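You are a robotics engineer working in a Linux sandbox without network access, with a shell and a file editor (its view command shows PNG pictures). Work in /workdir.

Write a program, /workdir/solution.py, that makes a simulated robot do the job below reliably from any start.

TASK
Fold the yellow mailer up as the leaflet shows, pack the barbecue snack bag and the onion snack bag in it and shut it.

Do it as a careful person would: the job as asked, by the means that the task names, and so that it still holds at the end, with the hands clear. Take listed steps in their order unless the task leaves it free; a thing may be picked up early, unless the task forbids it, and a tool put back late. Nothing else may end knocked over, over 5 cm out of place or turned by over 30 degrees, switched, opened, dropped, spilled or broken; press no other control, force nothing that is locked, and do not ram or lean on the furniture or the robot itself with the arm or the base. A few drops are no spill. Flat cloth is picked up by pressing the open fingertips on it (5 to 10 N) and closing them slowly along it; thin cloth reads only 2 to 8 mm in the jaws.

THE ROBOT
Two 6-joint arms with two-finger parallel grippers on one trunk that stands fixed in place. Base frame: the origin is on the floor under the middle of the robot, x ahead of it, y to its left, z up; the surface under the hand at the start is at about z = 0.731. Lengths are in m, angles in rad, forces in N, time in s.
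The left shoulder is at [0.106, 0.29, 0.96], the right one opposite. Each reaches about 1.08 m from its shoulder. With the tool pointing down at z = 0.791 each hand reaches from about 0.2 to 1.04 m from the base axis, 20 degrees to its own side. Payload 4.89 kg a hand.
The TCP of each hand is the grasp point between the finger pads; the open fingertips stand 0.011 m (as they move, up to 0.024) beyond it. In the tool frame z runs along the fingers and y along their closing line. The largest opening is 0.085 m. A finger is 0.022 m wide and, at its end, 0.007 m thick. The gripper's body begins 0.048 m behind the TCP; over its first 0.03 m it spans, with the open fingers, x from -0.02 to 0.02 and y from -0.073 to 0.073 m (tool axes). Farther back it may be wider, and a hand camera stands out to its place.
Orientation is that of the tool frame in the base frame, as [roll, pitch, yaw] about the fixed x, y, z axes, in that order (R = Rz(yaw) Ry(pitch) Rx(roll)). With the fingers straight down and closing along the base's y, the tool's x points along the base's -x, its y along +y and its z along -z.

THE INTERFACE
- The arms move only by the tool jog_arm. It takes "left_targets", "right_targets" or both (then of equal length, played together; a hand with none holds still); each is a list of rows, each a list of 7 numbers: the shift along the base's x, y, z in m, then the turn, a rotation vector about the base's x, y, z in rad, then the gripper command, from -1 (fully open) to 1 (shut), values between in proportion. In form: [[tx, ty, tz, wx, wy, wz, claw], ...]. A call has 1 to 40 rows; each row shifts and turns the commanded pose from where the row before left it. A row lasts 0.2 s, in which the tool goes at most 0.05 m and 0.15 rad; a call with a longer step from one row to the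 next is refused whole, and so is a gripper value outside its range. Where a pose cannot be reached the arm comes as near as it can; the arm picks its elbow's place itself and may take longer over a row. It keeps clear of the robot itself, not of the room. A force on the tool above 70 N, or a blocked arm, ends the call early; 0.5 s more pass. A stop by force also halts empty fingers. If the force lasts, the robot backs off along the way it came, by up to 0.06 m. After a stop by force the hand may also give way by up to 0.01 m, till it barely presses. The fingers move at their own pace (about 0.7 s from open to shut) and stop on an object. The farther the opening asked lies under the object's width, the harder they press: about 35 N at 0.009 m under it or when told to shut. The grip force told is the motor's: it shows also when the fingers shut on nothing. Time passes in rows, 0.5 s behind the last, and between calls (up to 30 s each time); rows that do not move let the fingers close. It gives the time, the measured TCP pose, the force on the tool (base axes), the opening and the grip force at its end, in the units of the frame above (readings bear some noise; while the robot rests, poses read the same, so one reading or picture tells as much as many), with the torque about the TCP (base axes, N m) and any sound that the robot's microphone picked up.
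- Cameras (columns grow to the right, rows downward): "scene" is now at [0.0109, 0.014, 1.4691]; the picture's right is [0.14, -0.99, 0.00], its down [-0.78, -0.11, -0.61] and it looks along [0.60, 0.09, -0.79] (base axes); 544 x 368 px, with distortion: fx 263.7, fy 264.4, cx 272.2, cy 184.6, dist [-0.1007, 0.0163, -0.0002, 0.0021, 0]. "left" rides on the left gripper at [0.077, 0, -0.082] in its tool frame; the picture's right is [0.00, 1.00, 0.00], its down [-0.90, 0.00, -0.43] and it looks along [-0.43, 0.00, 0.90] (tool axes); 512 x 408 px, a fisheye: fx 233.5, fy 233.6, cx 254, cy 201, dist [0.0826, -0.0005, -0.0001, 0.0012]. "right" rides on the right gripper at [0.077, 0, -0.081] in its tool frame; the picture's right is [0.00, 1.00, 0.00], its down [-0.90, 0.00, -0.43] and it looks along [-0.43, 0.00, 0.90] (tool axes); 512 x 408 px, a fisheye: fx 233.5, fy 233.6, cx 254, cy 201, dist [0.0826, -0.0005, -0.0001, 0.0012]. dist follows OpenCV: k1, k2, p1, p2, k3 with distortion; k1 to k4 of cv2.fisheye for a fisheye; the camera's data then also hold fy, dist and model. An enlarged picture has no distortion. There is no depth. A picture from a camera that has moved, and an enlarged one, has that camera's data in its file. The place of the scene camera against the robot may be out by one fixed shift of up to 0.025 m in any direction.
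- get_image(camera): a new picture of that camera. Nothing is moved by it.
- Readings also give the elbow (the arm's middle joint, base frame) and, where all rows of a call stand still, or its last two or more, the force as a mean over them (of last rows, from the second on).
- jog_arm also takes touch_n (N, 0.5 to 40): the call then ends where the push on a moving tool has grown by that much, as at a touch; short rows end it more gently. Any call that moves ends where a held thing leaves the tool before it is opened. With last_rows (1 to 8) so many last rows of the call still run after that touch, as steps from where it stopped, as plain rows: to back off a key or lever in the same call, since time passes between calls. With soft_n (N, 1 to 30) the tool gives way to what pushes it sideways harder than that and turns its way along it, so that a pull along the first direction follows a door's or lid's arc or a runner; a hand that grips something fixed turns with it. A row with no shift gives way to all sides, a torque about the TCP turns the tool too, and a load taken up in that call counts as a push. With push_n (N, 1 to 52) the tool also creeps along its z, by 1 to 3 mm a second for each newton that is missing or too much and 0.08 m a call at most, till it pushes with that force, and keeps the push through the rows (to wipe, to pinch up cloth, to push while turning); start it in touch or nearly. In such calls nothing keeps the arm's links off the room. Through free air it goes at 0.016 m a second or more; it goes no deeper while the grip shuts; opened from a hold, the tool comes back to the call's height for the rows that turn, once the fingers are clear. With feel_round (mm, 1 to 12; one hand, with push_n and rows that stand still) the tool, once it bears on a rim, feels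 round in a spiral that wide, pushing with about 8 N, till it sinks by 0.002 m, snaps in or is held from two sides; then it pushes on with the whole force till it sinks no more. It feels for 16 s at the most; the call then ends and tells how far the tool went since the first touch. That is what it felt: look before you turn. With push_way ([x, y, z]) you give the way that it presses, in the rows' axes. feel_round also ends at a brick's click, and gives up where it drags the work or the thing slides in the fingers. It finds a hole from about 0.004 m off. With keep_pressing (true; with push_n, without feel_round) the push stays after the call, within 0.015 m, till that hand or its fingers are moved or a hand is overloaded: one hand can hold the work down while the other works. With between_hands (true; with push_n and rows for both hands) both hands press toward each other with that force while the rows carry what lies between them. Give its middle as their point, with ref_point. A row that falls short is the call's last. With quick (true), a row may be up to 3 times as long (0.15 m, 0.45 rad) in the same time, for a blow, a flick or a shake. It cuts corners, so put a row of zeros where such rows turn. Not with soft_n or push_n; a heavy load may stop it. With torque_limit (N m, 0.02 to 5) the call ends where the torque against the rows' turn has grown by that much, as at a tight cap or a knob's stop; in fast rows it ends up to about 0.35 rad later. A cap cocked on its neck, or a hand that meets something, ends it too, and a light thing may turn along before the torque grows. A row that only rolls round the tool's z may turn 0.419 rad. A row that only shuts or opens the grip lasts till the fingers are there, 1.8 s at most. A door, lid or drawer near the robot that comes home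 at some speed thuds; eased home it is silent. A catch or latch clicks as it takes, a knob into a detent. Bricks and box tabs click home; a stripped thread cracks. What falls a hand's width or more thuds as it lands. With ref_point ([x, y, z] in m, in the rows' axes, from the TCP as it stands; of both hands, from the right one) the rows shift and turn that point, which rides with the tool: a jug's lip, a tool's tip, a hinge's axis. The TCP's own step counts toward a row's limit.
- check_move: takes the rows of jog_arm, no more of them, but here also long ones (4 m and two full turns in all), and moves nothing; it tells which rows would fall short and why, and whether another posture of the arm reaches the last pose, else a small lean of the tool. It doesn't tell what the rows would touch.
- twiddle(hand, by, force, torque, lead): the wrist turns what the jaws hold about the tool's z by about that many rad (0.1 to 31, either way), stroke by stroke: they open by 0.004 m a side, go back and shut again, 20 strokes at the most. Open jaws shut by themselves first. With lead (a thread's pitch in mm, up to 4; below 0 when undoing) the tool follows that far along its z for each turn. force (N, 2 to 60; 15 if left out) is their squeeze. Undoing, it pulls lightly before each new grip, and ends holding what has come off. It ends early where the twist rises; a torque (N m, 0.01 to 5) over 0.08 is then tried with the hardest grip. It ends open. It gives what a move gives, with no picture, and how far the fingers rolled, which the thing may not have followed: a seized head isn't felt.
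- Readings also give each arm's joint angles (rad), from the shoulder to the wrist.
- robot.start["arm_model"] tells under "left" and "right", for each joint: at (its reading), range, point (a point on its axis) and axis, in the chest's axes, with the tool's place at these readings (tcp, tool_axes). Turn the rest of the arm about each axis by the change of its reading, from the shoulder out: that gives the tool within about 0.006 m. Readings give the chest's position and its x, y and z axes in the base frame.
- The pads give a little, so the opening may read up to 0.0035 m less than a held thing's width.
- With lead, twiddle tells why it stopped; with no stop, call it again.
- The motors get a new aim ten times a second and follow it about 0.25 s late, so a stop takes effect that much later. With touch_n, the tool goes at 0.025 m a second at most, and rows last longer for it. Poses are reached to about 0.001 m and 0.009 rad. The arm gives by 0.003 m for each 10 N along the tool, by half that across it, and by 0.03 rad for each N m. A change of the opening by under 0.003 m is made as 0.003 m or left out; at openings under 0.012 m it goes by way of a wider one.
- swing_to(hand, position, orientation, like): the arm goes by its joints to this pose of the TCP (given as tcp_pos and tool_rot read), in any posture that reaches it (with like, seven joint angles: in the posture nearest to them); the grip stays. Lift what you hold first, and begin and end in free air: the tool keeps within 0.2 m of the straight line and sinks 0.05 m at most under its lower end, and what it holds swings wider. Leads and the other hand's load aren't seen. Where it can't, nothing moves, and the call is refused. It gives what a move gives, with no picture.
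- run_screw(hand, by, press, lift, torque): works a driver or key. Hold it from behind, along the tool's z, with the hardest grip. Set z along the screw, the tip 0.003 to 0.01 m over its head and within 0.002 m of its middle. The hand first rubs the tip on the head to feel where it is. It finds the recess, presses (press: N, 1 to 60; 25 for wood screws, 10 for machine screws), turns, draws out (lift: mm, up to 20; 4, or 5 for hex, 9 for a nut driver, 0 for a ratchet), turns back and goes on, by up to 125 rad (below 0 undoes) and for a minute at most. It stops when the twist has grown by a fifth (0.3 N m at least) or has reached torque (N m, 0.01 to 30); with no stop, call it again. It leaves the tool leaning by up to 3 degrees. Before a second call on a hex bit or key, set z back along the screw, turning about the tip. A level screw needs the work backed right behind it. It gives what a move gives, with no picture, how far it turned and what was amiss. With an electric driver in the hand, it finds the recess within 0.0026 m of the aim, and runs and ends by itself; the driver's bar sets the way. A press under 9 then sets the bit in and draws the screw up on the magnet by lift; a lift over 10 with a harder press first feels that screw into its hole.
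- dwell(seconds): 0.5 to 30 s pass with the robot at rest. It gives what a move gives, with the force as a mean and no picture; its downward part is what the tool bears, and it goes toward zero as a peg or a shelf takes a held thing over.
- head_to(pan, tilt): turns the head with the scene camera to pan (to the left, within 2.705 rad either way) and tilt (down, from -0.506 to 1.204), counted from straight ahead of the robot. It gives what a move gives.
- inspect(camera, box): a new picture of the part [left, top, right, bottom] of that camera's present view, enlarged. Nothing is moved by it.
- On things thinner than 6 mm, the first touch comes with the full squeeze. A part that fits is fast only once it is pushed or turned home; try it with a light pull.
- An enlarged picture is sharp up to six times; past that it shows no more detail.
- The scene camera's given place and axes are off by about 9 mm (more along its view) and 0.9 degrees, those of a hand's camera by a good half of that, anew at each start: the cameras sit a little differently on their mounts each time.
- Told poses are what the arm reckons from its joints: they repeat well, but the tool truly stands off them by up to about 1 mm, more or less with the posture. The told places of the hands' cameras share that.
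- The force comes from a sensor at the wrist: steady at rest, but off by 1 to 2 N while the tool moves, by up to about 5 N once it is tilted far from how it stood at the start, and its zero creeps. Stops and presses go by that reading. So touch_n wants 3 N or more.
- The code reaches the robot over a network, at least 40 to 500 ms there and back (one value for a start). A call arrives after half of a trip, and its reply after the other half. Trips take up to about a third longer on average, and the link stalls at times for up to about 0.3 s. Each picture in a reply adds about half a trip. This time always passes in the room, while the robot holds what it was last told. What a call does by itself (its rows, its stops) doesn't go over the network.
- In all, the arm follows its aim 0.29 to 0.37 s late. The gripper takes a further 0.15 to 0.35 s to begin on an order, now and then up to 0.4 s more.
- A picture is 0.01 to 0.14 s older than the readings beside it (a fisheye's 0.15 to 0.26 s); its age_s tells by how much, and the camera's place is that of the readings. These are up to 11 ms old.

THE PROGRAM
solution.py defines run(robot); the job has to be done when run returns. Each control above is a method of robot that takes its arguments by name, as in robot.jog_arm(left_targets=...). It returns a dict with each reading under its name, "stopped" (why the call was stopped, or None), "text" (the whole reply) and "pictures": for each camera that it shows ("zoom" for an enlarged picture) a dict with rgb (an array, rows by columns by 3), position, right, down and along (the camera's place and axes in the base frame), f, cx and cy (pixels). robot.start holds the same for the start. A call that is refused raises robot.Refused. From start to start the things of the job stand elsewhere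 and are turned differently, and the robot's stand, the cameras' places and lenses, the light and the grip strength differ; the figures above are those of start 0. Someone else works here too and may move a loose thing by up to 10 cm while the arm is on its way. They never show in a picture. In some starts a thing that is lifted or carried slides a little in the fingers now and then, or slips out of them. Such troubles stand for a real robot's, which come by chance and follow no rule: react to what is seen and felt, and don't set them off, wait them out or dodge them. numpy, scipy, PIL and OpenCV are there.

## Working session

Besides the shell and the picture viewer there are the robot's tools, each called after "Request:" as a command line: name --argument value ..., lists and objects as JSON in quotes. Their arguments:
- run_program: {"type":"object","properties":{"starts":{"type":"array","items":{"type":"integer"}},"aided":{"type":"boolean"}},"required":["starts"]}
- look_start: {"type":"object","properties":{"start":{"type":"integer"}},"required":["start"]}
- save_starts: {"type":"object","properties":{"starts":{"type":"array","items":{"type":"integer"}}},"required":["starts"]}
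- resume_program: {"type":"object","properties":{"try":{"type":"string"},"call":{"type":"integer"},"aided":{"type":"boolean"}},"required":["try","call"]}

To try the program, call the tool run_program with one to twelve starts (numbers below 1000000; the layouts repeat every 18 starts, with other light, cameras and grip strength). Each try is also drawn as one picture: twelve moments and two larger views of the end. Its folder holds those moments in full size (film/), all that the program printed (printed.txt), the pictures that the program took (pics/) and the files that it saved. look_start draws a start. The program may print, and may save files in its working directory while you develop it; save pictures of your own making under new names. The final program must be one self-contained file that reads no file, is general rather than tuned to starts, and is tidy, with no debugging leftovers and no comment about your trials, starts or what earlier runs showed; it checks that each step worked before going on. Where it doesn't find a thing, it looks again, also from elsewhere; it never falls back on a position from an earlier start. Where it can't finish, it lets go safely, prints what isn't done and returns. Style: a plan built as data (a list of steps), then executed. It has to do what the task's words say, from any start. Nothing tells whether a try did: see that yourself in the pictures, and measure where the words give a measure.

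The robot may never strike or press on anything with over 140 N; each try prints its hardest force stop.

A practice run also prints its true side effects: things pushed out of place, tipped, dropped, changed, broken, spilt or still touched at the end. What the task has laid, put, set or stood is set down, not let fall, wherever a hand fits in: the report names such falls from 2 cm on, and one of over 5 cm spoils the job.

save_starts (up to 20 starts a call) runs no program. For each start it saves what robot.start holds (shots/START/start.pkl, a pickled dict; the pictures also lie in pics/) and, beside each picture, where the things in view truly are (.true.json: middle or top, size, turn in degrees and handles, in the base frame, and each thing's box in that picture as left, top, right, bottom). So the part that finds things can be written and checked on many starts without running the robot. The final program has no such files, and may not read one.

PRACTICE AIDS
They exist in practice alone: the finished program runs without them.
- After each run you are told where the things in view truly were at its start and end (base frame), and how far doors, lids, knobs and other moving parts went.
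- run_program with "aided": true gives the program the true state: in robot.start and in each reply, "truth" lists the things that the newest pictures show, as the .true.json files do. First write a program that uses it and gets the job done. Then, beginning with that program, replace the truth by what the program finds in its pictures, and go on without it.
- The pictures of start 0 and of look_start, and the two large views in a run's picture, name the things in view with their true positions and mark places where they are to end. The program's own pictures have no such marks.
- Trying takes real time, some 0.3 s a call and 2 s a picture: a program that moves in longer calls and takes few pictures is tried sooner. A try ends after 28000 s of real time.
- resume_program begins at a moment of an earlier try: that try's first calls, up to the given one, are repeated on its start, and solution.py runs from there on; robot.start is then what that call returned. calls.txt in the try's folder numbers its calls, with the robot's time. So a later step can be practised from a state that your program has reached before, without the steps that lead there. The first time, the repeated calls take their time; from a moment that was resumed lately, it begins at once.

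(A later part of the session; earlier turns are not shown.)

```bash
cd /workdir && sed -n 330,600p src/e_job.py; cat src/f_plan.py
```

```text
    camera = max((0, 180), key=lambda c: job.way_room('left', way(c)))
    job.act(lambda angles: grasp('left', grip(camera), 0.045, 0.07, [pose([0, -0.03, 0.23]) @ grip(camera)]))
    job.go(move('left', way(camera), speed=0.09))
    for step in release('left', goal @ grip(camera), 0.08):
        job.go(step)
    return goal


def shift_mailer(job, goal):
    reached = (drag_by_wall if job.mailer.get('front', 0) > 60 else slide_blank)(job, goal)
    job.mailer = {**job.mailer, 'x': reached[0, 3], 'y': reached[1, 3], 'yaw': yaw_of(reached)}
    job.park()
    job.look()


def bring(job, site, motions):
    """Brings the mailer to a place of the site that leaves the arms room for these motions."""
    angles = {'front': 87, 'back': 86, 'flap': 68}
    moves = [step for motion in motions for step in motion(angles)]
    poses = {hand: np.vstack([step.paths[hand] for step in moves if hand in step.paths]) for hand in HANDS}
    last, pairs = {}, []
    for hand, T in ((hand, T) for step in moves for hand, path in step.paths.items() for T in path):
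        last[hand] = T
        pairs += [[last[h] for h in HANDS]] if len(last) == 2 else []
    pairs = np.array([pair for i, pair in enumerate(pairs) if i % 5 == 0 or np.abs(np.subtract(pair, pairs[i - 1])[:, :3, 3]).max() > 0.04])
    poses['left'] = np.vstack([poses['left'], [backed(front_grip(90, -0.03, 0, 0), way) for way in (0, 0.15)]])

    def room(M):
        least = min(0.05, 2 * job.card_room([M]), *(job.room(hand, M @ poses[hand]) for hand in HANDS))
        return min(least, gaps(*(body_balls(hand, M @ pairs[:, i])[:, :31] for i, hand in enumerate(HANDS))).min() - 0.005)

    for _ in range(7):
        now = inverse(job.table) @ place_of(job.mailer)
        depths = site.depths(yaw_of(now))
        on_site = min(site.yaws) - 4 < yaw_of(now) < max(site.yaws) + 4 and min(depths) - 0.006 < now[1, 3] < max(depths) + 0.006
        if on_site and room(job.table @ now) > 0.02:
            return
        holder = put(inverse(job.table), place_of(job.holder)[:3, 3])[0]
        places = [flat(holder - gap, y, yaw) for gap in np.arange(site.gap, 0.55, 0.03) for yaw in site.yaws for y in site.depths(yaw)]
        goal = job.table @ max(places, key=lambda M: room(job.table @ M) - 0.01 * np.linalg.norm(M - now))
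        if on_site and room(job.table @ now) > room(goal) - 0.006:
            return
        shift_mailer(job, goal)
    raise Trouble('the mailer does not come to its place')


# ---------------------------------------------------------------- packing

def over_box(x, z, width=0.018, y=-0.007):
    return finger([x, y, z], tool(0, -3), width)


def packing_reach(angles):
    return [move('right', [over_box(-0.03, 0.05), over_box(0.056, 0.05), over_box(0, 0.16), over_box(0.15, 0.185)]),
            move('left', finger([-0.3, 0, 0.25], tool()))]


def name_pockets(job, view):
    """The barbecue bag is the redder of the two."""
    def redness(s):
        inside = plane_grid(pocket_pose(job.holder, s) @ pose([0, 0, 0], turned([1, 0, 0], 90)), -0.024, 0.025, 0.06, 0.095, 0.002)
        red, green, blue = np.moveaxis(np.log(view.colours(inside, job.holder) + 6), -1, 0)
        return np.mean(3 * red - 2 * green - blue)

    s = max((-1, 1), key=redness)
    job.pockets = dict(zip(FLAVOURS, (s, -s)))


def grip_gently(job, width, steps):
    """Closes the right hand step by step from that width. Tells whether it has come to squeeze a little."""
    for step in range(steps):
        job.go(move('right', width=max(0.004, width - 0.003 * step), wait=0.4))
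        if job.arms.reading['right_gripper_force'] > 6:
            return True
    return job.arms.holds('right')


def carry(job, motion, frame=np.eye(4), **options):
    """A move with a bag in the right hand, which takes up any slack afterward."""
    arms = job.arms
    job.go(motion, frame, laden=True, **options)
    if arms.reading['right_gripper_force'] < 4 and not grip_gently(job, arms.width['right'] - 0.003, 3):
        job.put_down, job.lost_at = None, arms.aim['right'][:3, 3]
        raise Trouble('the bag has slipped out')


def in_pocket(job, view, s):
    """Whether a bag stands up from pocket s."""
    return misfits(view, {**job.holder, 'filled': (*job.holder['filled'], s)}) < misfits(view, job.holder)


def take_from_holder(job, flavour):
    """Takes the bag by its top. Tells whether it was in its pocket."""
    def above(bearing):
        return place_of(job.holder) @ finger([0, 0, 0.18], tool(0, 0, bearing))

    for _ in range(4):
        before = job.holder
        bearing = max((0, 180), key=lambda b: -above(b)[:3, 0] @ place_of(job.mailer)[:3, 1])
        job.go(move('right', above(bearing), 0.052))
        scene, close = job.look_for_holder(['right'])
        if strayed(before, job.holder) < 0.02:
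            break
    if not job.pockets:
        name_pockets(job, close)
    s = job.pockets[flavour]
    if s not in job.holder['filled']:
        if not in_pocket(job, scene, s):
            return False
        job.look_for_holder(['right'], [{'filled': (*job.holder['filled'], s)}])
    R, bag = above(bearing)[:3, :3], pocket_pose(job.holder, s)
    top, grip = finger(put(bag, [0, 0, 0.1]), R, 0.018), finger(put(bag, [0, 0, 0.081]), R, 0.018)
    job.go(move('right', raised(top, 0.03)))
    if job.go(move('right', [top, grip], speed=0.025), touch_n=5) or not grip_gently(job, 0.021, 4):
        raise Trouble('the fingers have not got the bag')
    job.holder = {**job.holder, 'filled': tuple(k for k in job.holder['filled'] if k != s)}
    job.put_down = lay_over
    carry(job, move('right', raised(grip, 0.105), speed=0.1))
    return True


def make_room(job):
    """Takes the box away from where the lost bag is thought to be. Tells whether that was needed."""
    M, along = place_of(job.mailer), job.table[:3, 0]
    apart = (job.lost_at - M[:3, 3]) @ along
    if abs(apart) < 0.21:
        shift_mailer(job, pose(along * np.copysign(min(0.1, 0.25 - abs(apart)), -apart)) @ M)
    return abs(apart) < 0.21


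def find_fallen_bag(job):
    """The bag's pose, from looks round where it was lost and then from right above it."""
    thing, others = {'shape': lying_bag_shape, 'contrast': 0.25}, [job.mailer, job.holder]
    below = flat(*job.lost_at[:2], yaw_of(job.table), job.mailer['z'])
    views = [job.view('scene', job.mailer, plane_grid(below, -0.2, 0.21, -0.2, 0.21, 0.2).reshape(-1, 3))]
    job.hover('right', below @ pose([0, 0, 0.26], tool()))
    bag = job.spot([*views, job.view('right', job.mailer)], thing, [job.lost_at], others)
    job.hover('right', pose(put(place_of(bag), [0, 0, 0.26]), below[:3, :3] @ tool()))
    bag = job.locate([bag], {**PLACE, 'z': 0.01}, ['right'], others, 0.35)[0]
    if bag is None:
        tip_inward(job)
        raise Trouble('the fallen bag is not to be seen')
    job.lost_at = place_of(bag)[:3, 3]
    return place_of(bag)


def take_from_table(job):
    """Takes a fallen bag by its long edges; where the holder is in the way, rakes it clear instead."""
    make_room(job)
    bag = find_fallen_bag(job)
    if make_room(job):
        bag = find_fallen_bag(job)
    grip = min((bag @ finger([0, 0, 0.003], tool(0, 0, bearing), 0.048) for bearing in (-90, 90)),
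               key=lambda T: T[:3, 0] @ place_of(job.mailer)[:3, 1])
    job.go(move('right', [raised(grip, 0.24), raised(grip, 0.12)], 0.08))
    if job.go(move('right', grip, speed=0.025), touch_n=4):
        grip = raised(job.arms.aim['right'], 0.003)
        raked = pose(0.06 * unit((bag - place_of(job.holder))[:3, 3] * [1, 1, 0])) @ grip
        job.go(move('right', [grip, raked, raised(raked, 0.12)], speed=0.05))
        raise Trouble('the fingers had no room beside the bag')
    if not grip_gently(job, 0.057, 6):
        raise Trouble('the fingers have not got the bag')
    job.put_down = set_down
    carry(job, move('right', raised(grip, 0.16), speed=0.1))


def carry_to_box(job):
    """Carries the bag round the standing lid to beside the box, and gives the box's pose."""
    for _ in range(4):
        before = job.mailer
        x, y, _ = put(inverse(place_of(before)), job.arms.aim['right'][:3, 3])
        way = [(max(x, 0.24), y), (0.24, -0.03)] * int(y > 0) + [(0.15, -0.025)]
        carry(job, move('right', [over_box(x, 0.185, y=y) for x, y in way]), place_of(before))
        job.look(['right'])
        if strayed(before, job.mailer) < 0.012:
            return place_of(job.mailer)
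    raise Trouble('the mailer does not stay put')


def lean_over(job, x, z, width, low):
    """Lays a bag that stands at x over to the left, between the opening fingers."""
    M, rows = place_of(job.mailer), np.linspace((x, z, width), (x - 0.036, 0.052, 0.07), 12)
    job.go(move('right', [over_box(*row) for row in rows], rows[:, 2]), M)
    job.go(move('right', [over_box(x - 0.044, low, 0.07), over_box(x - 0.064, low, 0.07)], speed=0.03), M)
    job.go(move('right', over_box(x - 0.06, 0.12, 0.07, -0.015), speed=0.1), M)


def tip_inward(job):
    """Lays a bag flat that may have come to stand at the right end of the box."""
    way = [over_box(0.15, 0.25, 0.07, -0.03), over_box(0.062, 0.15, 0.07), over_box(0.062, 0.079, 0.07), over_box(0.03, 0.079, 0.07)]
    job.go(move('right', way, 0.07, speed=0.08), place_of(job.mailer))
    lean_over(job, 0.034, 0.075, 0.07, 0.046)


def lay_over(job, packed):
    """Stands a bag that is held by its top in the box, and lays it over."""
    M, x = carry_to_box(job), 0.034 + 0.022 * packed
    carry(job, move('right', [over_box(0.11, 0.16), over_box(x, 0.155)], speed=0.1), M)
    carry(job, move('right', over_box(x, 0.055), speed=0.025), M, touch_n=3)
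    height = put(inverse(M) @ job.arms.aim['right'], [0, 0, tip_length(0.018)])[2]
    if height > 0.115:
        raise Trouble('the bag has met the rim')
    job.put_down, job.lost_at = None, job.arms.aim['right'][:3, 3]
    lean_over(job, x, height, 0.024, 0.036 + 0.008 * packed)


def set_down(job, packed):
    """Lowers a bag that is held by its edges into the box, crosswise."""
    M, x = carry_to_box(job), 0.016 * packed - 0.008
    carry(job, move('right', [over_box(0.11, 0.115, 0.048), over_box(x, 0.105, 0.048, 0)], speed=0.1), M)
    carry(job, move('right', over_box(x, 0.005, 0.048, 0.001), speed=0.025), M, touch_n=3)
    if put(inverse(M) @ job.arms.aim['right'], [0, 0, tip_length(0.048)])[2] > 0.045:
        raise Trouble('the bag has met the rim')
    job.put_down, job.lost_at = None, job.arms.aim['right'][:3, 3]
    job.go(move('right', width=0.07, wait=0.4))
    job.go(move('right', over_box(0, 0.12, 0.07, -0.01), speed=0.06), M)


def put_aside(job):
    """Sets the bag in the hand down on the table, between the box and the holder."""
    T = finger(blend(place_of(job.mailer), place_of(job.holder), 0.6)[:3, 3], job.table[:3, :3] @ tool(0, -10))
    job.go(move('right', raised(T, 0.22)))
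    job.go(move('right', T, speed=0.025), touch_n=3)
    job.go(move('right', width=0.075, wait=0.6))
    job.park()


def box_is_fuller(job):
    """Looks into the box, and tells whether pale film covers more of its floor than before."""
    job.go(move('right', over_box(0, 0.15, 0.07, -0.03), 0.07), place_of(job.mailer))
    view = job.look(['right'])[-1]
    floor = plane_grid(raised(place_of(job.mailer), 0.02), -0.075, 0.075, -0.05, 0.05, 0.002)
    warm = warmth(view.colours(floor, job.mailer)) - view.grey
    filling = np.mean(warm < 0.6 * np.percentile(warm, 85))
    if filling < max(0.2, job.filling + 0.07):
        return False
    job.filling = filling
    return True


def pack(job, step):
    """Packs the bag from wherever it is: in its pocket, in the hand or, after a slip, on the table."""
    if not job.put_down:
        if job.lost_at is not None and box_is_fuller(job):
            job.lost_at = None
            return tip_inward(job)
        job.park(['right'])
        if not take_from_holder(job, step.goal):
            take_from_table(job)
            job.park(['right'])
            bring(job, step.site, step.motions)
    job.put_down(job, FLAVOURS.index(step.goal))
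    if not box_is_fuller(job):
        raise Trouble('the bag is not to be seen in the box')
    job.lost_at = None


# ---------------------------------------------------------------- the plan

# Where a step can be done: the least gap to the holder, the yaws, and for a yaw the distances from the table's edge.
Site = namedtuple('Site', 'gap yaws depths')
FRONT_OVERHANGS = Site(0.32, [0], lambda yaw: [0.095])
FLAP_OVERHANGS = Site(0.41, [-124, -131, -138, -145], lambda yaw: [-0.042 - put(flat(0, 0, yaw), [0.04, 0.304, 0])[1]])
ON_TABLE = Site(0.27, range(-40, 25, 8), lambda yaw: [0.09, 0.13, 0.17])

# A step brings the mailer to a place of its site with room for its motions and the further ones, and does its work.
# The goal of a fold gives the range in which each of its creases has to come to rest.
Step = namedtuple('Step', 'name work site motions goal further', defaults=[None, (), None, ()])
SQUARE, STRAIGHT = (78, 102), (-40, 16)


def fold(job, step):
    for motion in step.motions:
        job.act(motion)
    if not job.measure(step.goal):
        raise Trouble('the card has not come to its angle')


def fold_and_lock(job, step):
    for motion in step.motions:
        job.act(motion)
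    if job.arms.clicks < 2:
        raise Trouble('the tabs did not click home')
    job.look(HANDS, [dict.fromkeys(step.goal, 89.5)])


def ear_step(s, wall, *motions, further=()):
    ear = f'{SIDE[s]} {wall} ear'
    return Step(f'fold the {ear} in', fold, ON_TABLE, on_side(s, *motions), {ear: SQUARE}, on_side(s, *further))


def side_step(s):
    goal = {f'{SIDE[s]} {panel}': (70, 110) for panel in ('outer', 'top', 'inner')}
    return Step(f'roll the {SIDE[s]} side wall in and lock it', fold_and_lock, ON_TABLE, on_side(s, hold_lid, roll_side), goal)


CLOSING = [hold_lid_low, fold_first_wing, fold_flap, hold_flap, fold_second_wing, pin_rim, shut_lid]

PLAN = [
    Step('find the mailer and the bags', survey),
    Step('raise the front wall', fold, FRONT_OVERHANGS, [pin_for_front, raise_front],
         {'front': SQUARE, 'left front ear': STRAIGHT, 'right front ear': STRAIGHT}),
    Step('raise the back wall', fold, FLAP_OVERHANGS, on_side(-1, pin_for_back, raise_back), {'back': (78, 94)}),
    ear_step(-1, 'front', hold_front, fold_front_ear, further=[hold_lid, fold_back_ear]),
    ear_step(-1, 'back', hold_lid, fold_back_ear),
    ear_step(1, 'front', hold_front, fold_front_ear, further=[hold_lid, fold_back_ear, hold_lid, roll_side]),
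    ear_step(1, 'back', hold_lid, fold_back_ear),
    side_step(1),
    side_step(-1),
    Step('pack the barbecue snack bag', pack, ON_TABLE, [packing_reach], 'barbecue', CLOSING),
    Step('pack the onion snack bag', pack, ON_TABLE, [packing_reach], 'onion'),
    Step('fold the right wing in', fold, ON_TABLE, [hold_lid_low, fold_first_wing], {'right wing': SQUARE}),
    Step('fold the tuck flap over', fold, ON_TABLE, [hold_lid_low, fold_flap], {'flap': (55, 80)}),
    Step('fold the left wing in', fold, ON_TABLE, [hold_flap, fold_second_wing], {'left wing': SQUARE}),
    Step('shut the lid', fold, ON_TABLE, [pin_rim, shut_lid], {'lid': (83, 97), 'flap': (78, 125)}),
]


def perform(job, step):
    if step.site:
        bring(job, step.site, [*step.motions, *step.further])
    step.work(job, step)
    job.park()


def attempt(job, step, tries=6):
    """Tells whether the step got done; after each trouble the hands let go and the mailer is looked at anew."""
    job.arms.clicks = 0
    for tried in range(tries):
        try:
            if tried and isinstance(step.goal, dict):
                job.measure(step.goal)
            perform(job, step)
            return True
        except Trouble as trouble:
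            print(f'{step.name}: {trouble}')
            with suppress(Trouble):
                job.let_go()
    return False


def run(robot):
    job = Job(robot)
    for i, step in enumerate(PLAN):
        if not attempt(job, step):
            if job.put_down:
                with suppress(Trouble):
                    put_aside(job)
            print('Not done: ' + '; '.join(left.name for left in PLAN[i:]))
            return
    print('The mailer is folded up, packed and shut.')
```

```bash
cd /workdir && cat src/b_vision.py; cat build.py z_dev.py sum.sh last.sh ed.py
```

```text
# ---------------------------------------------------------------- pictures

def mount_keys(camera):
    return [(camera, i) for i in range(6)]


def sample(image, pixels):
    """The image's values at these pixels."""
    at = pixels.reshape(-1, 2).astype(np.float32)
    padded = np.resize(at, (-(-len(at) // 1024), 1024, 2))
    values = cv2.remap(image, padded, None, cv2.INTER_LINEAR, borderMode=cv2.BORDER_REPLICATE)
    return values.reshape(-1, *image.shape[2:])[:len(at)].reshape(pixels.shape[:-1] + image.shape[2:])


def plane_grid(T, x0, x1, y0, y1, step):
    """Points of the plane z = 0 of the frame T: x along the columns, y along the rows."""
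    x, y = np.meshgrid(np.arange(x0, x1, step), np.arange(y0, y1, step))
    return put(T, np.stack([x, y, 0 * x], -1))


def warmth(rgb):
    """Red over blue: low on the grey table, in light or shade, and high on card, wood and snacks."""
    return np.log((rgb[..., 0] + 6) / (rgb[..., 2] + 6))


class View:
    """A picture, its camera, the parts of the robot that may hide things in it, and the table's frame."""

    def __init__(self, camera, picture, balls, table=None):
        self.camera, self.data, self.balls, self.table = camera, picture, balls, table
        self.rgb = np.asarray(picture['rgb'], np.float32)
        self.told = pose(picture['position'], np.column_stack([picture[k] for k in ('right', 'down', 'along')]))
        self.grey = np.median(warmth(self.rgb))

    def place(self, state):
        """The camera's pose, put right by what is known of its mount."""
        error = np.array([state.get(key, 0.0) for key in mount_keys(self.camera)])
        return self.told @ pose(error[:3], cv2.Rodrigues(np.radians(error[3:]))[0])

    def pixels(self, points, state):
        x, y, z = np.moveaxis(put(inverse(self.place(state)), points), -1, 0)
        data, k = self.data, self.data.get('dist')
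        if data.get('model') == 'fisheye':
            r = np.hypot(x, y) + 1e-12
            a = np.arctan2(r, z)
            scale = a * np.polyval([*k[3::-1], 1], a * a) / r
            x, y = x * scale, y * scale
        else:
            x, y = x / np.maximum(z, 0.01), y / np.maximum(z, 0.01)
            if k is not None:
                r2 = x * x + y * y
                scale = np.polyval([k[4], k[1], k[0], 1], np.minimum(r2, 2.5))
                x, y = (x * scale + 2 * k[2] * x * y + k[3] * (r2 + 2 * x * x),
                        y * scale + k[2] * (r2 + 2 * y * y) + 2 * k[3] * x * y)
        return np.stack([data['cx'] + data['f'] * x - 0.5, data['cy'] + data.get('fy', data['f']) * y - 0.5], -1)

    def shows(self, points, state):
        """Which of the points lie in the picture, with no part of the robot before them."""
        eye = self.place(state)
        rays = points - eye[:3, 3]
        far, rays = np.linalg.norm(rays, axis=-1), unit(rays)
        at = self.pixels(points, state)
        shown = (at > 3).all(-1) & (at < np.array(self.rgb.shape[1::-1]) - 4).all(-1) & (rays @ eye[:3, 2] > 0.55)
        for ball in self.balls:
            middle = ball[:3] - eye[:3, 3]
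            if np.linalg.norm(middle) > ball[3] + 0.02:
                along = np.clip(rays @ middle, 0, far)
                shown &= middle @ middle - 2 * along * (rays @ middle) + along ** 2 > ball[3] ** 2
        return shown

    def colours(self, points, state):
        return sample(self.rgb, self.pixels(points, state))

    def table_warmth(self, state):
        """The warmth of the bits of table that the picture shows beside the thing."""
        grid = plane_grid(self.table, -0.4, 0.5, 0.04, 0.42, 0.01)
        return warmth(self.colours(grid, state))[self.shows(grid, state) & ~self.covers(grid, state)]

    def overhangs(self, points, state):
        """Which of the points are seen against the floor before the table."""
        if self.table is None:
            return np.zeros(len(points), bool)
        eye, points = (put(inverse(self.table), p) for p in (self.place(state)[:3, 3], points))
        return (points[:, 2] < eye[2]) & (points[:, 1] * eye[2] < eye[1] * points[:, 2])

    def warm(self, rgb, state):
        """From 0 for the table's colour to 1 for the thing's."""
        return np.clip((warmth(rgb) - self.grey) / state['contrast'] * 2 - 0.5, 0, 1)

    def covers(self, points, state):
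        """Which of the points have the thing in their line of sight."""
        faces = [self.pixels(put(T, outline), state) for _, T, outline in shown_faces(state, self.place(state)[:3, 3])]
        mask = cv2.dilate(filled(self.rgb.shape[:2], faces), np.ones((5, 5)))
        return sample(mask, self.pixels(points, state)) > 0

    def scale(self, point, state):
        """Pixels to the metre at that point."""
        return self.data['f'] / np.linalg.norm(point - self.place(state)[:3, 3], axis=-1)


# ---------------------------------------------------------------- finding things

def shown_faces(state, eye):
    """For each part of a thing: its name, its pose and the outline of its face toward the eye."""
    for name, (T, outline, thickness) in state['shape'](state).items():
        face = thickness if (eye - T[:3, 3]) @ T[:3, 2] > 0 else 0.0
        yield name, T, np.c_[outline, np.full(len(outline), face)]


def filled(shape, polygons):
    mask = np.zeros(shape, np.uint8)
    for polygon in polygons:
        cv2.fillPoly(mask, [np.round(np.clip(polygon, -9999, 9999) * 16).astype(np.int32)], 1, shift=4)
    return mask


def search(view, state, span, yaws, others=(), allowed=None):
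    """The place within span at which the thing's shape best covers warm colour, and how well it does."""
    step = 0.004
    eye, middle = view.place(state)[:3, 3], place_of(state)[:3, 3]
    shadows = {}
    for yaw in yaws:
        corners = [put(T, outline) - eye for _, T, outline in shown_faces({**state, 'yaw': yaw}, eye)]
        shadows[yaw] = [(eye + rays * (middle[2] - eye[2]) / rays[:, 2:] - middle)[:, :2] / step for rays in corners]
    half, span = min(150, 8 + int(max(abs(np.vstack(s)).max() for s in shadows.values()))), int(span / step)
    grid = plane_grid(pose(middle), *np.array([-span - half, span + half + 0.5] * 2) * step, step)
    shown = view.shows(grid, state)
    for other in others:
        shown &= ~view.covers(grid, other)
    warm = ((2 * view.warm(view.colours(grid, state), state) - 1) * shown).astype(np.float32)
    places = grid[half:-half, half:-half]
    mask = None if allowed is None else allowed(places).astype(np.uint8)
    found = []
    for yaw in yaws:
        shape = filled((2 * half + 1,) * 2, [shadow + half for shadow in shadows[yaw]])
        pattern = (2.0 * shape - cv2.dilate(shape, np.ones((11, 11)))).astype(np.float32)
        _, score, _, at = cv2.minMaxLoc(cv2.matchTemplate(warm, pattern, cv2.TM_CCORR), mask)
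        found.append((score / abs(pattern).sum(), yaw, *places[at[::-1]][:2]))
    score, yaw, x, y = max(found)
    return {**state, 'x': x, 'y': y, 'yaw': yaw}, score


def outline_marks(view, state):
    """Points on a thing's silhouette: their parts, their places on these, their pixels and normals."""
    names, spots, points, ahead, polygons = [], [], [], [], []
    for name, T, outline in shown_faces(state, view.place(state)[:3, 3]):
        ring = []
        for a, b in zip(outline, np.roll(outline, -1, 0)):
            n = int(np.linalg.norm(b - a) / 0.005) + 1
            along = a + (b - a) * (np.arange(n)[:, None] + 0.5) / n
            ring += [a, *along]
            names += [name] * n
            spots.append(along)
            points.append(put(T, along))
            ahead.append(put(T, along + unit(b - a) * 0.001))
        polygons.append(view.pixels(put(T, ring), state))
    spots, points, ahead = np.vstack(spots), np.vstack(points), np.vstack(ahead)
    at = view.pixels(points, state)
    normals = unit((view.pixels(ahead, state) - at)[:, ::-1] * [1, -1])
    mask = filled(view.rgb.shape[:2], polygons).astype(np.float32)
    aside = normals[:, None] * np.array([2, 3.5, 5])[:, None]
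    plus, minus = (sample(mask, at[:, None] + s * aside).mean(1) for s in (1, -1))
    keep = (abs(plus - minus) > 0.9) & view.shows(points, state) & ~view.overhangs(points, state)
    normals *= np.sign(minus - plus)[:, None]
    return np.array(names)[keep], spots[keep], at[keep], normals[keep], view.scale(points[keep], state)


def warm_edges(view, at, normals, reach, state):
    """How many pixels out from each mark the warm colour ends (nan where it does not)."""
    steps = np.arange(-np.ceil(reach.max()) - 4, np.ceil(reach.max()) + 4.1, 0.5)
    lines = at[:, None] + steps[:, None] * normals[:, None]
    beside = (normals[:, ::-1] * [1, -1])[:, None]
    rgb = np.mean([sample(view.rgb, lines + k * beside) for k in (-1, 0, 1)], 0)
    drop = cv2.filter2D(view.warm(rgb, state), -1, np.array([[1.0] * 6 + [0] * 3 + [-1.0] * 6]) / 6)
    best = np.argmax(drop * (1 - 0.4 * (steps / reach[:, None]) ** 2) * (abs(steps) <= reach[:, None]), 1)
    rows = np.arange(len(at))
    excess = rgb[..., 0] - np.exp(view.grey) * rgb[..., 2]
    slope = np.maximum(-np.gradient(excess, axis=1), 0) ** 2 * (abs(steps - steps[best][:, None]) <= 2.5)
    return np.where(drop[rows, best] > 0.4, slope @ steps / (slope.sum(1) + 1e-9), np.nan)


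def solve(misses, state, start, spreads):
    """One robust Gauss-Newton step on the keys of spreads, which hold them near their values in start."""
    keys, spread = list(spreads), np.array(list(spreads.values()), float)
    miss = misses(state)
    slopes = np.column_stack([(misses({**state, k: state.get(k, 0.0) + 1e-3 * spreads[k]}) - miss) / 1e-3 for k in keys])
    strayed = np.array([state.get(k, 0.0) - start.get(k, 0.0) for k in keys]) / spread
    step = np.zeros(len(keys))
    for _ in range(4):
        weighted = slopes.T / (1 + (miss + slopes @ step) ** 2)
        step = -np.linalg.solve(weighted @ slopes + np.eye(len(keys)), weighted @ miss + strayed)
    return {**state, **{k: state.get(k, 0.0) + d for k, d in zip(keys, step * spread)}}


def fit(views, state, spreads, reaches=(0.02, 0.014, 0.009, 0.006, 0.004, 0.003)):
    """Fits the keys of spreads to the thing's edges; also tells, mark by mark, whether they fit."""
    start = state
    for reach in reaches:
        seen, fits = [], []
        for view in views:
            parts, spots, at, normals, scale = outline_marks(view, state)
            if len(at):
                offsets = warm_edges(view, at, normals, np.maximum(reach * scale, 2.5), state)
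                ok = np.isfinite(offsets)
                seen.append((view, parts[ok], spots[ok], (at + offsets[:, None] * normals)[ok],
                             (normals / np.maximum(0.2 * reach * scale, 0.5)[:, None])[ok]))
                fits += list(abs(np.nan_to_num(offsets, nan=99)) < np.maximum(0.0025 * scale, 1.2))

        def misses(trial):
            shape = trial['shape'](trial)
            out = [np.zeros(0)]
            for view, parts, spots, edges, normals in seen:
                points = np.zeros_like(spots)
                for name in set(parts):
                    points[parts == name] = put(shape[name][0], spots[parts == name])
                out.append(((view.pixels(points, trial) - edges) * normals).sum(1))
            return np.concatenate(out)

        state = solve(misses, state, start, spreads)
    return state, np.array(fits, bool)


def hidden(points, eye, shape):
    """Which of the points lie behind a part of the shape."""
    behind = np.zeros(len(points), bool)
    for T, outline, _ in shape.values():
        start, ends = put(inverse(T), eye), put(inverse(T), points)
        crossings = (start + (ends - start) * start[2] / (start[2] - ends[:, 2:] + 1e-12))[:, :2]
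        inside = ((crossings > outline.min(0)) & (crossings < outline.max(0))).all(1)
        behind |= inside & (ends[:, 2] * np.sign(start[2]) < -0.004)
    return behind


def edge_strength(view, state, shape, name):
    """For the points in sight on a panel's cut edges: from 0 on plain colour to 1 on a sharp line."""
    rim, cut = panel_rim(name)
    points = put(shape[name][0], rim)
    at = view.pixels(points, state)
    along = unit(np.roll(at, -1, 0) - np.roll(at, 1, 0))
    lines = at[:, None] + np.arange(-2, 2.1)[:, None] * (along[:, ::-1] * [1, -1])[:, None]
    light = np.log(np.array([sample(view.rgb, lines + k * along[:, None]) for k in (-2, 0, 2)]) + 20)
    sharp = np.ptp(light.mean(0), axis=1).max(1) - np.ptp(light.mean(2), axis=0).max(1)
    return np.clip(sharp / 0.15, 0, 1)[cut & view.shows(points, state) & ~hidden(points, view.place(state)[:3, 3], shape)]


def misfits(view, state):
    """How many marks on a thing's silhouette have no edge near them."""
    _, _, at, normals, scale = outline_marks(view, state)
    return np.isnan(warm_edges(view, at, normals, np.maximum(0.004 * scale, 2.5), state)).sum() if len(at) else 0


def crease_angle(views, state, name):
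    """The angle at which the silhouette, and the cut edges of a panel and its riders, best match the pictures."""
    # The lid stops at the rim, and there it hides all its cut edges.
    angles, edged = (np.arange(-24, 91, 3), []) if name == 'lid' else (np.arange(-24, 121, 3), riders(name))

    def match(trial):
        shape = mailer_shape(trial)
        return sum(sum((edge_strength(view, state, shape, panel) - 0.5).sum() for panel in edged)
                   - 0.6 * misfits(view, trial) for view in views)

    matches = np.array([match({**state, name: angle}) for angle in angles])
    weights = np.exp((matches - matches.max()) / 6) * (abs(angles - angles[matches.argmax()]) < 10)
    return fit(views, {**state, name: np.average(angles, weights=weights)}, {name: 2}, (0.012, 0.006, 0.003))[0][name]


def find_table(view, state, near=None):
    """The table's frame, from the step in brightness at its front edge."""
    def steps(frame, y0, y1, pitch):
        ys, xs = np.arange(y0, y1, pitch), np.arange(-0.42, 0.42, 0.01)
        grid = put(frame, np.stack(np.meshgrid(xs, ys, 0), -1)[:, :, 0])
        shown = view.shows(grid, state) & ~view.covers(grid, state)
        light, paired = np.log(view.colours(grid, state)[..., 2] + 30), shown[2:] & shown[:-2]
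        rise = np.clip(light[2:] - light[:-2], -0.3, 0.3) * paired
        return ys[1:-1], rise.sum(1) / np.maximum(paired.sum(1), 25)

    if near is None:
        frames, band = [place_of({**state, 'yaw': yaw}) for yaw in np.arange(-130, -50, 0.5)], (-0.4, 0, 0.004)
    else:
        frames, band = [near @ flat(0, 0, turn) for turn in np.arange(-3, 3, 0.1)], (-0.07, 0.07, 0.002)
    frame = max(frames, key=lambda frame: (np.maximum(steps(frame, *band)[1], 0) ** 3).sum())
    ys, rise = steps(frame, *band)
    # The top's front face gives two steps; the edge is the inner one.
    peaks = (rise > 0.3 * rise.max()) & (rise >= np.roll(rise, 1)) & (abs(ys - ys[rise.argmax()]) < 0.025)
    if rise.max() < 0.08:
        raise Trouble("the table's edge is not to be seen")
    return frame @ flat(0, ys[peaks].max())


"""build.py final | dev [stop] | resume RUN STEP [stop]"""
import sys,glob,base64,pickle,zlib,os
s=''.join(open(f).read() for f in sorted(glob.glob('/workdir/src/[a-y]_*.py')))
a=sys.argv[1:]
if a[0]!='final':
    R,first,call,stop='',0,0,99
    if a[0]=='resume':
        d=glob.glob(f'/workdir/runs/{a[1]}' if '_' in a[1] else f'/workdir/runs/{int(a[1]):03d}_*')[0];first=int(a[2]);b=open(f'{d}/step{first:02d}.pkl','rb').read()
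        call=pickle.loads(b)[0];R=base64.b64encode(zlib.compress(b)).decode();print(os.path.basename(d),'call',call);a=a[2:]
    if a[1:]: stop=int(a[1])
    s+=f'\nRESUME={R!r}\nFIRST={first}\nRESUME_CALL={call}\nSTOP_AT={stop}\n'+open('/workdir/z_dev.py').read()
    if os.path.exists('/workdir/z_extra.py'): s+=open('/workdir/z_extra.py').read()
open('/workdir/solution.py','w').write(s);compile(s,'s','exec')


# ================================================================ DEV
import pickle as _pk, base64 as _b64, time as _time, traceback as _tb, zlib as _zl
np.set_printoptions(precision=3,suppress=True,linewidth=250)
def LOG(*a):
    with open('log.txt','a') as f: print(*a,file=f)
_D={'n':RESUME_CALL,'truth':{},'fresh':{},'clock':0,'looks':0}
_call0=Arms.call
def _call(self,control,**k):
    _D['n']+=1
    r=_call0(self,control,**k)
    _D['clock']=r.get('clock',_D['clock'])
    t=r.get('truth')
    if t:
        if isinstance(t,dict): t=t.get('things',[])
        f={x['name'].replace('yellow mailer ',''):x for x in t}
        for n in('yellow mailer','wooden bag holder','barbecue snack bag','onion snack bag'):
            if n in f and n in _D['truth']:
                d=np.subtract(f[n]['centre'],_D['truth'][n]['centre'])
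                if np.linalg.norm(d)>0.012: LOG('     jump',_D['n'],n[:6],d,'to',f[n]['centre'],f[n]['yaw'],f[n].get('tilt'),[q.name for q in _tb.extract_stack()][-7:-3])
        _D['truth'].update(f)
        if control in('get_image','inspect'): _D['fresh'].update(f)
    if control=='jog_arm':
        _D['fresh']={}
        extra=[l[:150] for l in r['text'].split('\n') if not l.startswith(('stops so far','left_','right_','chest','head','clock','left joints','right joints')) and 'changed by as much' not in l]
        F=[round(float(np.linalg.norm(self.force(h))),1) for h in HANDS]
        if extra and not('row 3 (left' in extra[0]) or max(F)>22 or min(F)>9: LOG('     >',_D['n'],'F',F,'w',r['left_width'],r['right_width'],*extra)
    return r
Arms.call=_call
def _short(n): return n.replace(' wall','').replace('right ','R').replace('left ','L').replace(' ear','E').replace('lid wing','wing').replace('tuck ','')
def _plain(st): return {k:(v.__name__ if k=='shape' else v) for k,v in st.items()} if st else st
def _live(st): return {k:(globals()[v] if k=='shape' else v) for k,v in st.items()} if st else st
def _vdump(v): return (v.camera,{k:(np.asarray(x,np.uint8) if k=='rgb' else x) for k,x in v.data.items()},v.balls,v.grey)
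_loc0=Job.locate
def _loc(job,state,spreads,*a,**k):
    found,views=_loc0(job,state,spreads,*a,**k);state=state[0]
    kind=state['shape'].__name__[:6];t=_D['fresh'].get({'mailer':'yellow mailer','holder':'wooden bag holder'}.get(kind));st=found or state
    sh=[fit([v],st,{'x':1e-6},[0.003])[1] for v in views]
    msg='  look %d t=%.0f %s %s %s'%(_D['n'],_D['clock'],kind,'' if found else 'LOST',' '.join('%d/%d'%(x.sum(),len(x)) for x in sh))
    msg+=' moved %.1f'%(1000*strayed(state,st))
    if t:
        msg+=' err %.1f %.1f %.1f yaw %.1f'%(1000*(st['x']-t['centre'][0]),1000*(st['y']-t['centre'][1]),1000*(st['z']-t['foot_top_z'][0]),(st['yaw']-t['yaw']+90)%180-90)
    msg+=' '+' '.join('%s=%.0f'%(_short(str(n)),st.get(n,0)) for n in spreads if n not in PLACE)
    if kind=='mailer' and len(views)>1: msg+=' | '+' '.join('%s=%.0f'%(_short(n),v['now']) for n,v in sorted(_D['fresh'].items()) if abs(v.get('now',0))>2)
    LOG(msg)
    _pk.dump((_plain(state),_plain(found),spreads,[_vdump(v) for v in views],dict(_D['fresh']),job.table,_plain(job.mailer),_plain(job.holder)),open('look%04d.pkl'%_D['n'],'wb'))
    return found,views
Job.locate=_loc
_press0=Arms.press
def _press(self,hand,force):
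    f=self.force(hand)[2];z=self.aim[hand][2,3]
    try: _press0(self,hand,force)
    finally: LOG('  press %s %.1f -> %.1f of %.1f dz %.1f'%(hand,f,self.force(hand)[2],force,1000*(self.aim[hand][2,3]-z)))
Arms.press=_press
_meas0=Job.measure
def _meas(job,goal):
    r=_meas0(job,goal);T={_short(n):v.get('now') for n,v in _D['fresh'].items()}
    LOG('  measure',r,' '.join('%s=%s/%s'%(_short(n),round(job.mailer[n]),T.get(_short(n))) for n in goal));return r
Job.measure=_meas
_perform0=perform
def perform(job,step):
    i=FULL_PLAN.index(step)
    LOG('## step',i,step.name,'call',_D['n'],'t=%.0f'%_D['clock'])
    keep={k:(_plain(v) if isinstance(v,dict) and 'shape' in v else v) for k,v in vars(job).items() if k not in('arms','wide')}
    keep['greys']={c:[float(np.percentile(g,35))]*3000 if g else [] for c,g in job.greys.items()}
    w=job.wide and _vdump(job.wide)
    if w: w[1]['rgb']=w[1]['rgb']*0
    _pk.dump((_D['n'],keep,w,job.arms.aim,job.arms.width),open('step%02d.pkl'%(i+100*_D.setdefault(i,0)),'wb'));_D[i]+=1
    if i>=STOP_AT: raise SystemExit
    try: return _perform0(job,step)
    except Trouble as e:
        LOG('TROUBLE',_D['n'],e,[f.name for f in _tb.extract_tb(e.__traceback__)][2:]);raise
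_init0=Job.__init__
def _init(job,robot):
    _init0(job,robot);_D['job']=job
    if RESUME:
        n,keep,w,job.arms.aim,job.arms.width=_pk.loads(_zl.decompress(_b64.b64decode(RESUME)))
        for k,v in keep.items(): setattr(job,k,_live(v) if isinstance(v,dict) and 'shape' in v else v)
        if w: job.wide=View(*w[:3])
Job.__init__=_init
_run0=run
FULL_PLAN=list(PLAN)
def run(robot):
    del PLAN[:FIRST]
    try: _run0(robot)
    except SystemExit: pass
    except Exception as e: print('CRASH',e);LOG(_tb.format_exc()[-900:])
    job=_D['job']
    for c in('scene','left','right'): job.arms.call('get_image',camera=c)
    LOG('END t=%.0f'%_D['clock'],' '.join('%s=%.0f'%(_short(n),v['now']) for n,v in sorted(_D['truth'].items()) if abs(v.get('now',0))>2))
    T=_D['truth'];m=T.get('yellow mailer')
    if m and job.mailer:
        M=inverse(flat(*m['centre'][:2],job.mailer['yaw'],job.mailer['z']))
        LOG('BAGS',*[(n[:3],(1000*put(M,T[n]['centre'])).round(),round((T[n]['yaw']-m['yaw']+90)%180-90),T[n].get('tilt')) for n in('barbecue snack bag','onion snack bag') if n in T])
#!/bin/bash
# sum.sh RUN [width]
for d in runs/$1_*; do echo "=== $d"; grep -v -e '^## step' -e '^  look' -e '^  press' -e 'measure True' -e 'heard: click, click$' $d/log.txt | grep -v "jump.*yellow.*\(drag_by\|slide_bl\)" | grep -v "jump.*\(barbec\|onion\).*\(carry\|lay_over\|set_down\)" | grep -v "jump.*yellow.* [0-9] ..perform., .fold_and_lock" | cut -c1-${2:-220}; grep LOST $d/log.txt | cut -c1-150; done
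cat $(ls -d runs/* | tail -1)/log.txt | sed "s/ | back=.*//; s/'//g" | cut -c1-${1:-170}
def sub(p,a,b,new):
    s=open(p).read();i=s.index(a);j=s.index(b,i) if b else len(s);open(p,'w').write(s[:i]+new+s[j:])
def rep(p,a,b):
    s=open(p).read();assert s.count(a)==1,(a,s.count(a));open(p,'w').write(s.replace(a,b))
A,B,C,D,E,F=['src/'+n+'.py' for n in 'a_geometry b_vision c_motions d_arms e_job f_plan'.split()]
```

```bash
cd /workdir && ./sum.sh 065 200 | head -120
```

```text
=== runs/065_start113
     jump 178 yellow [0.    0.001 0.017] to [0.604, 0.256, 0.746] -95.0 8 ['perform', 'perform', 'fold_and_lock', 'act']
     jump 181 yellow [-0.001 -0.002 -0.016] to [0.603, 0.255, 0.729] -95.0 0 ['perform', 'perform', 'fold_and_lock', 'act']
     jump 210 yellow [ 0.001 -0.002  0.012] to [0.606, 0.253, 0.741] -95.0 8 ['perform', 'perform', 'fold_and_lock', 'act']
     jump 213 yellow [ 0.     0.002 -0.012] to [0.606, 0.255, 0.729] -95.0 0 ['perform', 'perform', 'fold_and_lock', 'act']
     > 242 F [0.5, 0.7] w 0.0 0.0211 stopped in row 3 (right hand): the held thing left the tool; the commanded pose is now the measured one
     > 266 F [0.4, 1.2] w 0.0 0.0244 stopped in row 3 (right hand): the held thing left the tool; the commanded pose is now the measured one
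END t=774 back=91 front=89 LbackE=90 LfrontE=90 Linner=91 Lwing=89 Louter=90 Ltop=88 lid=91 RbackE=90 RfrontE=90 Rinner=91 Rwing=89 Router=90 Rtop=89 flap=89
BAGS ('bar', array([-29.,  -3.,  15.]), -90, 90) ('oni', array([31., -8., 33.]), -90, 63)
=== runs/065_start117
     jump 182 yellow [0.001 0.001 0.017] to [0.675, 0.204, 0.748] -100.0 8 ['perform', 'perform', 'fold_and_lock', 'act']
     jump 185 yellow [-0.002 -0.003 -0.016] to [0.674, 0.203, 0.731] -100.0 0 ['perform', 'perform', 'fold_and_lock', 'act']
     jump 223 yellow [0.    0.    0.012] to [0.681, 0.201, 0.743] -102.0 8 ['perform', 'perform', 'fold_and_lock', 'act']
     jump 226 yellow [ 0.     0.001 -0.012] to [0.681, 0.202, 0.731] -102.0 0 ['perform', 'perform', 'fold_and_lock', 'act']
TROUBLE 241 the tabs did not click home ['fold_and_lock']
     > 311 F [0.2, 0.8] w 0.0 0.0172 stopped in row 6 (right hand): the held thing left the tool; the commanded pose is now the measured one
     > 314 F [0.2, 0.6] w 0.0 0.0089 stopped in row 3 (right hand): the held thing left the tool; the commanded pose is now the measured one
TROUBLE 315 the bag has slipped out ['pack', 'lay_over', 'carry']
     jump 323 barbec [0.003 0.016 0.   ] to [0.678, 0.229, 0.745] -14.0 90 ['perform', 'pack', 'tip_inward', 'lean_over']
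     jump 323 onion  [ 0.004  0.026 -0.019] to [0.66, 0.173, 0.762] -14.0 62 ['perform', 'pack', 'tip_inward', 'lean_over']
     jump 324 yellow [0.004 0.018 0.   ] to [0.687, 0.219, 0.731] -104.0 0 ['perform', 'pack', 'tip_inward', 'lean_over']
     jump 324 barbec [ 0.007  0.023 -0.001] to [0.685, 0.252, 0.744] -15.0 91 ['perform', 'pack', 'tip_inward', 'lean_over']
     jump 324 onion  [ 0.005  0.021 -0.002] to [0.665, 0.194, 0.76] -15.0 64 ['perform', 'pack', 'tip_inward', 'lean_over']
     > 326 F [0.4, 0.4] w 0.0 0.0703 right hand out of reach, approached as far as the arm can: row 4 (row 4: joint 3 at its end (1 is at the shoulder); short by 0.023 m and 0.0 rad)
TROUBLE 326 an arm fell short of its way (out of reach) ['park', 'go', 'follow']
     > 327 F [0.2, 0.7] w 0.0 0.0703 right hand out of reach, approached as far as the arm can: row 1 (row 1: joint 3 at its end (1 is at the shoulder); short by 0.012 m and 0.0 rad)
TROUBLE 327 an arm fell short of its way (out of reach) ['pack', 'park', 'go', 'follow']
Traceback (most recent call last):
  File "solution.py", line 1732, in run
    try: _run0(robot)
         ~~~~~^^^^^^^
  File "solution.py", line 1635, in run
    if not attempt(job, step):
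           ~~~~~~~^^^^^^^^^^^
  File "solution.py", line 1623, in attempt
    perform(job, step)
    ~~~~~~~^^^^^^^^^^^
  File "solution.py", line 1717, in perform
    try: return _perform0(job,step)
                ~~~~~~~~~^^^^^^^^^^
  File "solution.py", line 1612, in perform
    step.work(job, step)
    ~~~~~~~~~^^^^^^^^^^^
  File "solution.py", line 1539, in pack
    take_from_table(job)
    ~~~~~~~~~~~~~~~^^^^^
  File "solution.py", line 1439, in take_from_table
    make_room(job)
    ~~~~~~~~~^^^^^
  File "solution.py", line 1415, in make_room
    apart = (job.lost_at - M[:3, 3]) @ along
             ~~~~~~~~~~~~^~~~~~~~~~
TypeError: unsupported operand type(s) for -: 'NoneType' and 'float'

END t=792 back=89 front=89 LbackE=90 LfrontE=90 Linner=91 Louter=90 Ltop=89 RbackE=90 RfrontE=90 Rinner=90 Router=90 Rtop=89
BAGS ('bar', array([-32.,  -9.,  15.]), -90, 90) ('oni', array([ 32., -17.,  30.]), -90, 66)
=== runs/065_start28
     jump 220 yellow [ 0.005 -0.001  0.018] to [0.556, 0.222, 0.748] -111.0 8 ['perform', 'perform', 'fold_and_lock', 'act']
     jump 223 yellow [-0.003 -0.003 -0.015] to [0.555, 0.222, 0.731] -112.0 0 ['perform', 'perform', 'fold_and_lock', 'act']
     jump 251 yellow [-0.002 -0.001  0.012] to [0.553, 0.22, 0.742] -111.0 8 ['perform', 'perform', 'fold_and_lock', 'act']
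     > 281 F [1.0, 1.2] w 0.0 0.0241 stopped in row 3 (right hand): the held thing left the tool; the commanded pose is now the measured one
     > 282 F [0.8, 0.9] w 0.0 0.0309 stopped in row 4 (right hand): the held thing left the tool; the commanded pose is now the measured one
     > 307 F [1.4, 1.3] w 0.0 0.0241 stopped in row 3 (right hand): the held thing left the tool; the commanded pose is now the measured one
     > 309 F [1.4, 1.4] w 0.0 0.0211 stopped in row 6 (right hand): the held thing left the tool; the commanded pose is now the measured one
TROUBLE 312 the bag has slipped out ['pack', 'take_from_holder', 'carry']
     > 329 F [0.9, 1.5] w 0.0 0.0231 stopped in row 3 (right hand): the held thing left the tool; the commanded pose is now the measured one
     > 330 F [1.1, 1.2] w 0.0 0.0303 stopped in row 4 (right hand): the held thing left the tool; the commanded pose is now the measured one
END t=830 back=91 front=89 LbackE=90 LfrontE=90 Linner=90 Lwing=89 Louter=90 Ltop=89 lid=91 RbackE=90 RfrontE=90 Rinner=91 Rwing=89 Router=90 Rtop=88 flap=89
BAGS ('bar', array([-28.,   1.,  15.]), 89, 90) ('oni', array([31., -5., 33.]), 89, 62)
=== runs/065_start33
     jump 189 yellow [0.002 0.001 0.016] to [0.583, 0.154, 0.755] -88.0 8 ['perform', 'perform', 'fold_and_lock', 'act']
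     jump 192 yellow [-0.004 -0.003 -0.014] to [0.58, 0.154, 0.739] -88.0 0 ['perform', 'perform', 'fold_and_lock', 'act']
TROUBLE 207 the tabs did not click home ['fold_and_lock']
     jump 246 yellow [ 0.002 -0.001  0.012] to [0.584, 0.153, 0.751] -87.0 8 ['perform', 'perform', 'fold_and_lock', 'act']
TROUBLE 263 the tabs did not click home ['fold_and_lock']
     > 280 F [0.7, 1.6] w 0.0155 0.002 stopped in row 12 (left hand): the held thing left the tool; the commanded pose is now the measured one
  measure False lid=82/91.1 flap=92/88.6
TROUBLE 414 the card has not come to its angle ['fold']
END t=924 back=91 front=89 LbackE=90 LfrontE=90 Linner=91 Lwing=89 Louter=90 Ltop=88 lid=91 RbackE=90 RfrontE=90 Rinner=91 Rwing=89 Router=90 Rtop=88 flap=88
BAGS ('bar', array([-28.,  -2.,  15.]), -90, 90) ('oni', array([32., -5., 32.]), -90, 63)
=== runs/065_start34
     > 53 F [2.0, 1.7] w 0.0504 0.0 stopped in row 9 (left hand): the held thing left the tool; the commanded pose is now the measured one
     jump 55 yellow [ 0.047  0.005 -0.005] to [0.618, 0.261, 0.727] -63.0 3 ['perform', 'perform', 'fold', 'act']
  measure False front=28/28.5 LfrontE=1/0.0 RfrontE=0/0.0
TROUBLE 67 the card has not come to its angle ['fold']
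  measure False front=28/None LfrontE=-1/0.0 RfrontE=-1/0.0
     jump 227 yellow [0.003 0.001 0.017] to [0.556, 0.176, 0.741] -106.0 8 ['perform', 'perform', 'fold_and_lock', 'act']
     jump 230 yellow [-0.003 -0.003 -0.016] to [0.554, 0.175, 0.724] -106.0 0 ['perform', 'perform', 'fold_and_lock', 'act']
     jump 259 yellow [-0.001 -0.002  0.012] to [0.554, 0.173, 0.736] -105.0 8 ['perform', 'perform', 'fold_and_lock', 'act']
     jump 262 yellow [ 0.001  0.002 -0.012] to [0.555, 0.175, 0.724] -105.0 0 ['perform', 'perform', 'fold_and_lock', 'act']
     > 316 F [0.6, 2.1] w 0.0 0.0199 stopped in row 3 (right hand): the held thing left the tool; the commanded pose is now the measured one
END t=902 back=91 front=89 LbackE=90 LfrontE=90 Linner=91 Lwing=89 Louter=90 Ltop=88 lid=91 RbackE=90 RfrontE=90 Rinner=91 Rwing=89 Router=90 Rtop=88 flap=89
BAGS ('bar', array([-28.,   1.,  15.]), 89, 90) ('oni', array([31., -7., 32.]), -90, 63)
=== runs/065_start38
     jump 181 yellow [0.    0.001 0.017] to [0.65, 0.144, 0.739] -88.0 8 ['perform', 'perform', 'fold_and_lock', 'act']
     jump 184 yellow [-0.002 -0.001 -0.016] to [0.648, 0.143, 0.722] -88.0 0 ['perform', 'perform', 'fold_and_lock', 'act']
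TROUBLE 199 the tabs did not click home ['fold_and_lock']
TROUBLE 224 the tabs did not click home ['fold_and_lock']
     jump 271 yellow [ 0.    -0.003  0.012] to [0.654, 0.138, 0.734] -87.0 8 ['perform', 'perform', 'fold_and_lock', 'act']
     jump 274 yellow [ 0.     0.002 -0.012] to [0.654, 0.14, 0.722] -87.0 0 ['perform', 'perform', 'fold_and_lock', 'act']
END t=938 back=91 front=89 LbackE=90 LfrontE=90 Linner=91 Lwing=89 Louter=90 Ltop=89 lid=91 RbackE=90 RfrontE=90 Rinner=91 Rwing=89 Router=90 Rtop=88 flap=89
BAGS ('bar', array([-30.,  -5.,  19.]), -90, 107) ('oni', array([37., -8., 37.]), -90, 52)
```

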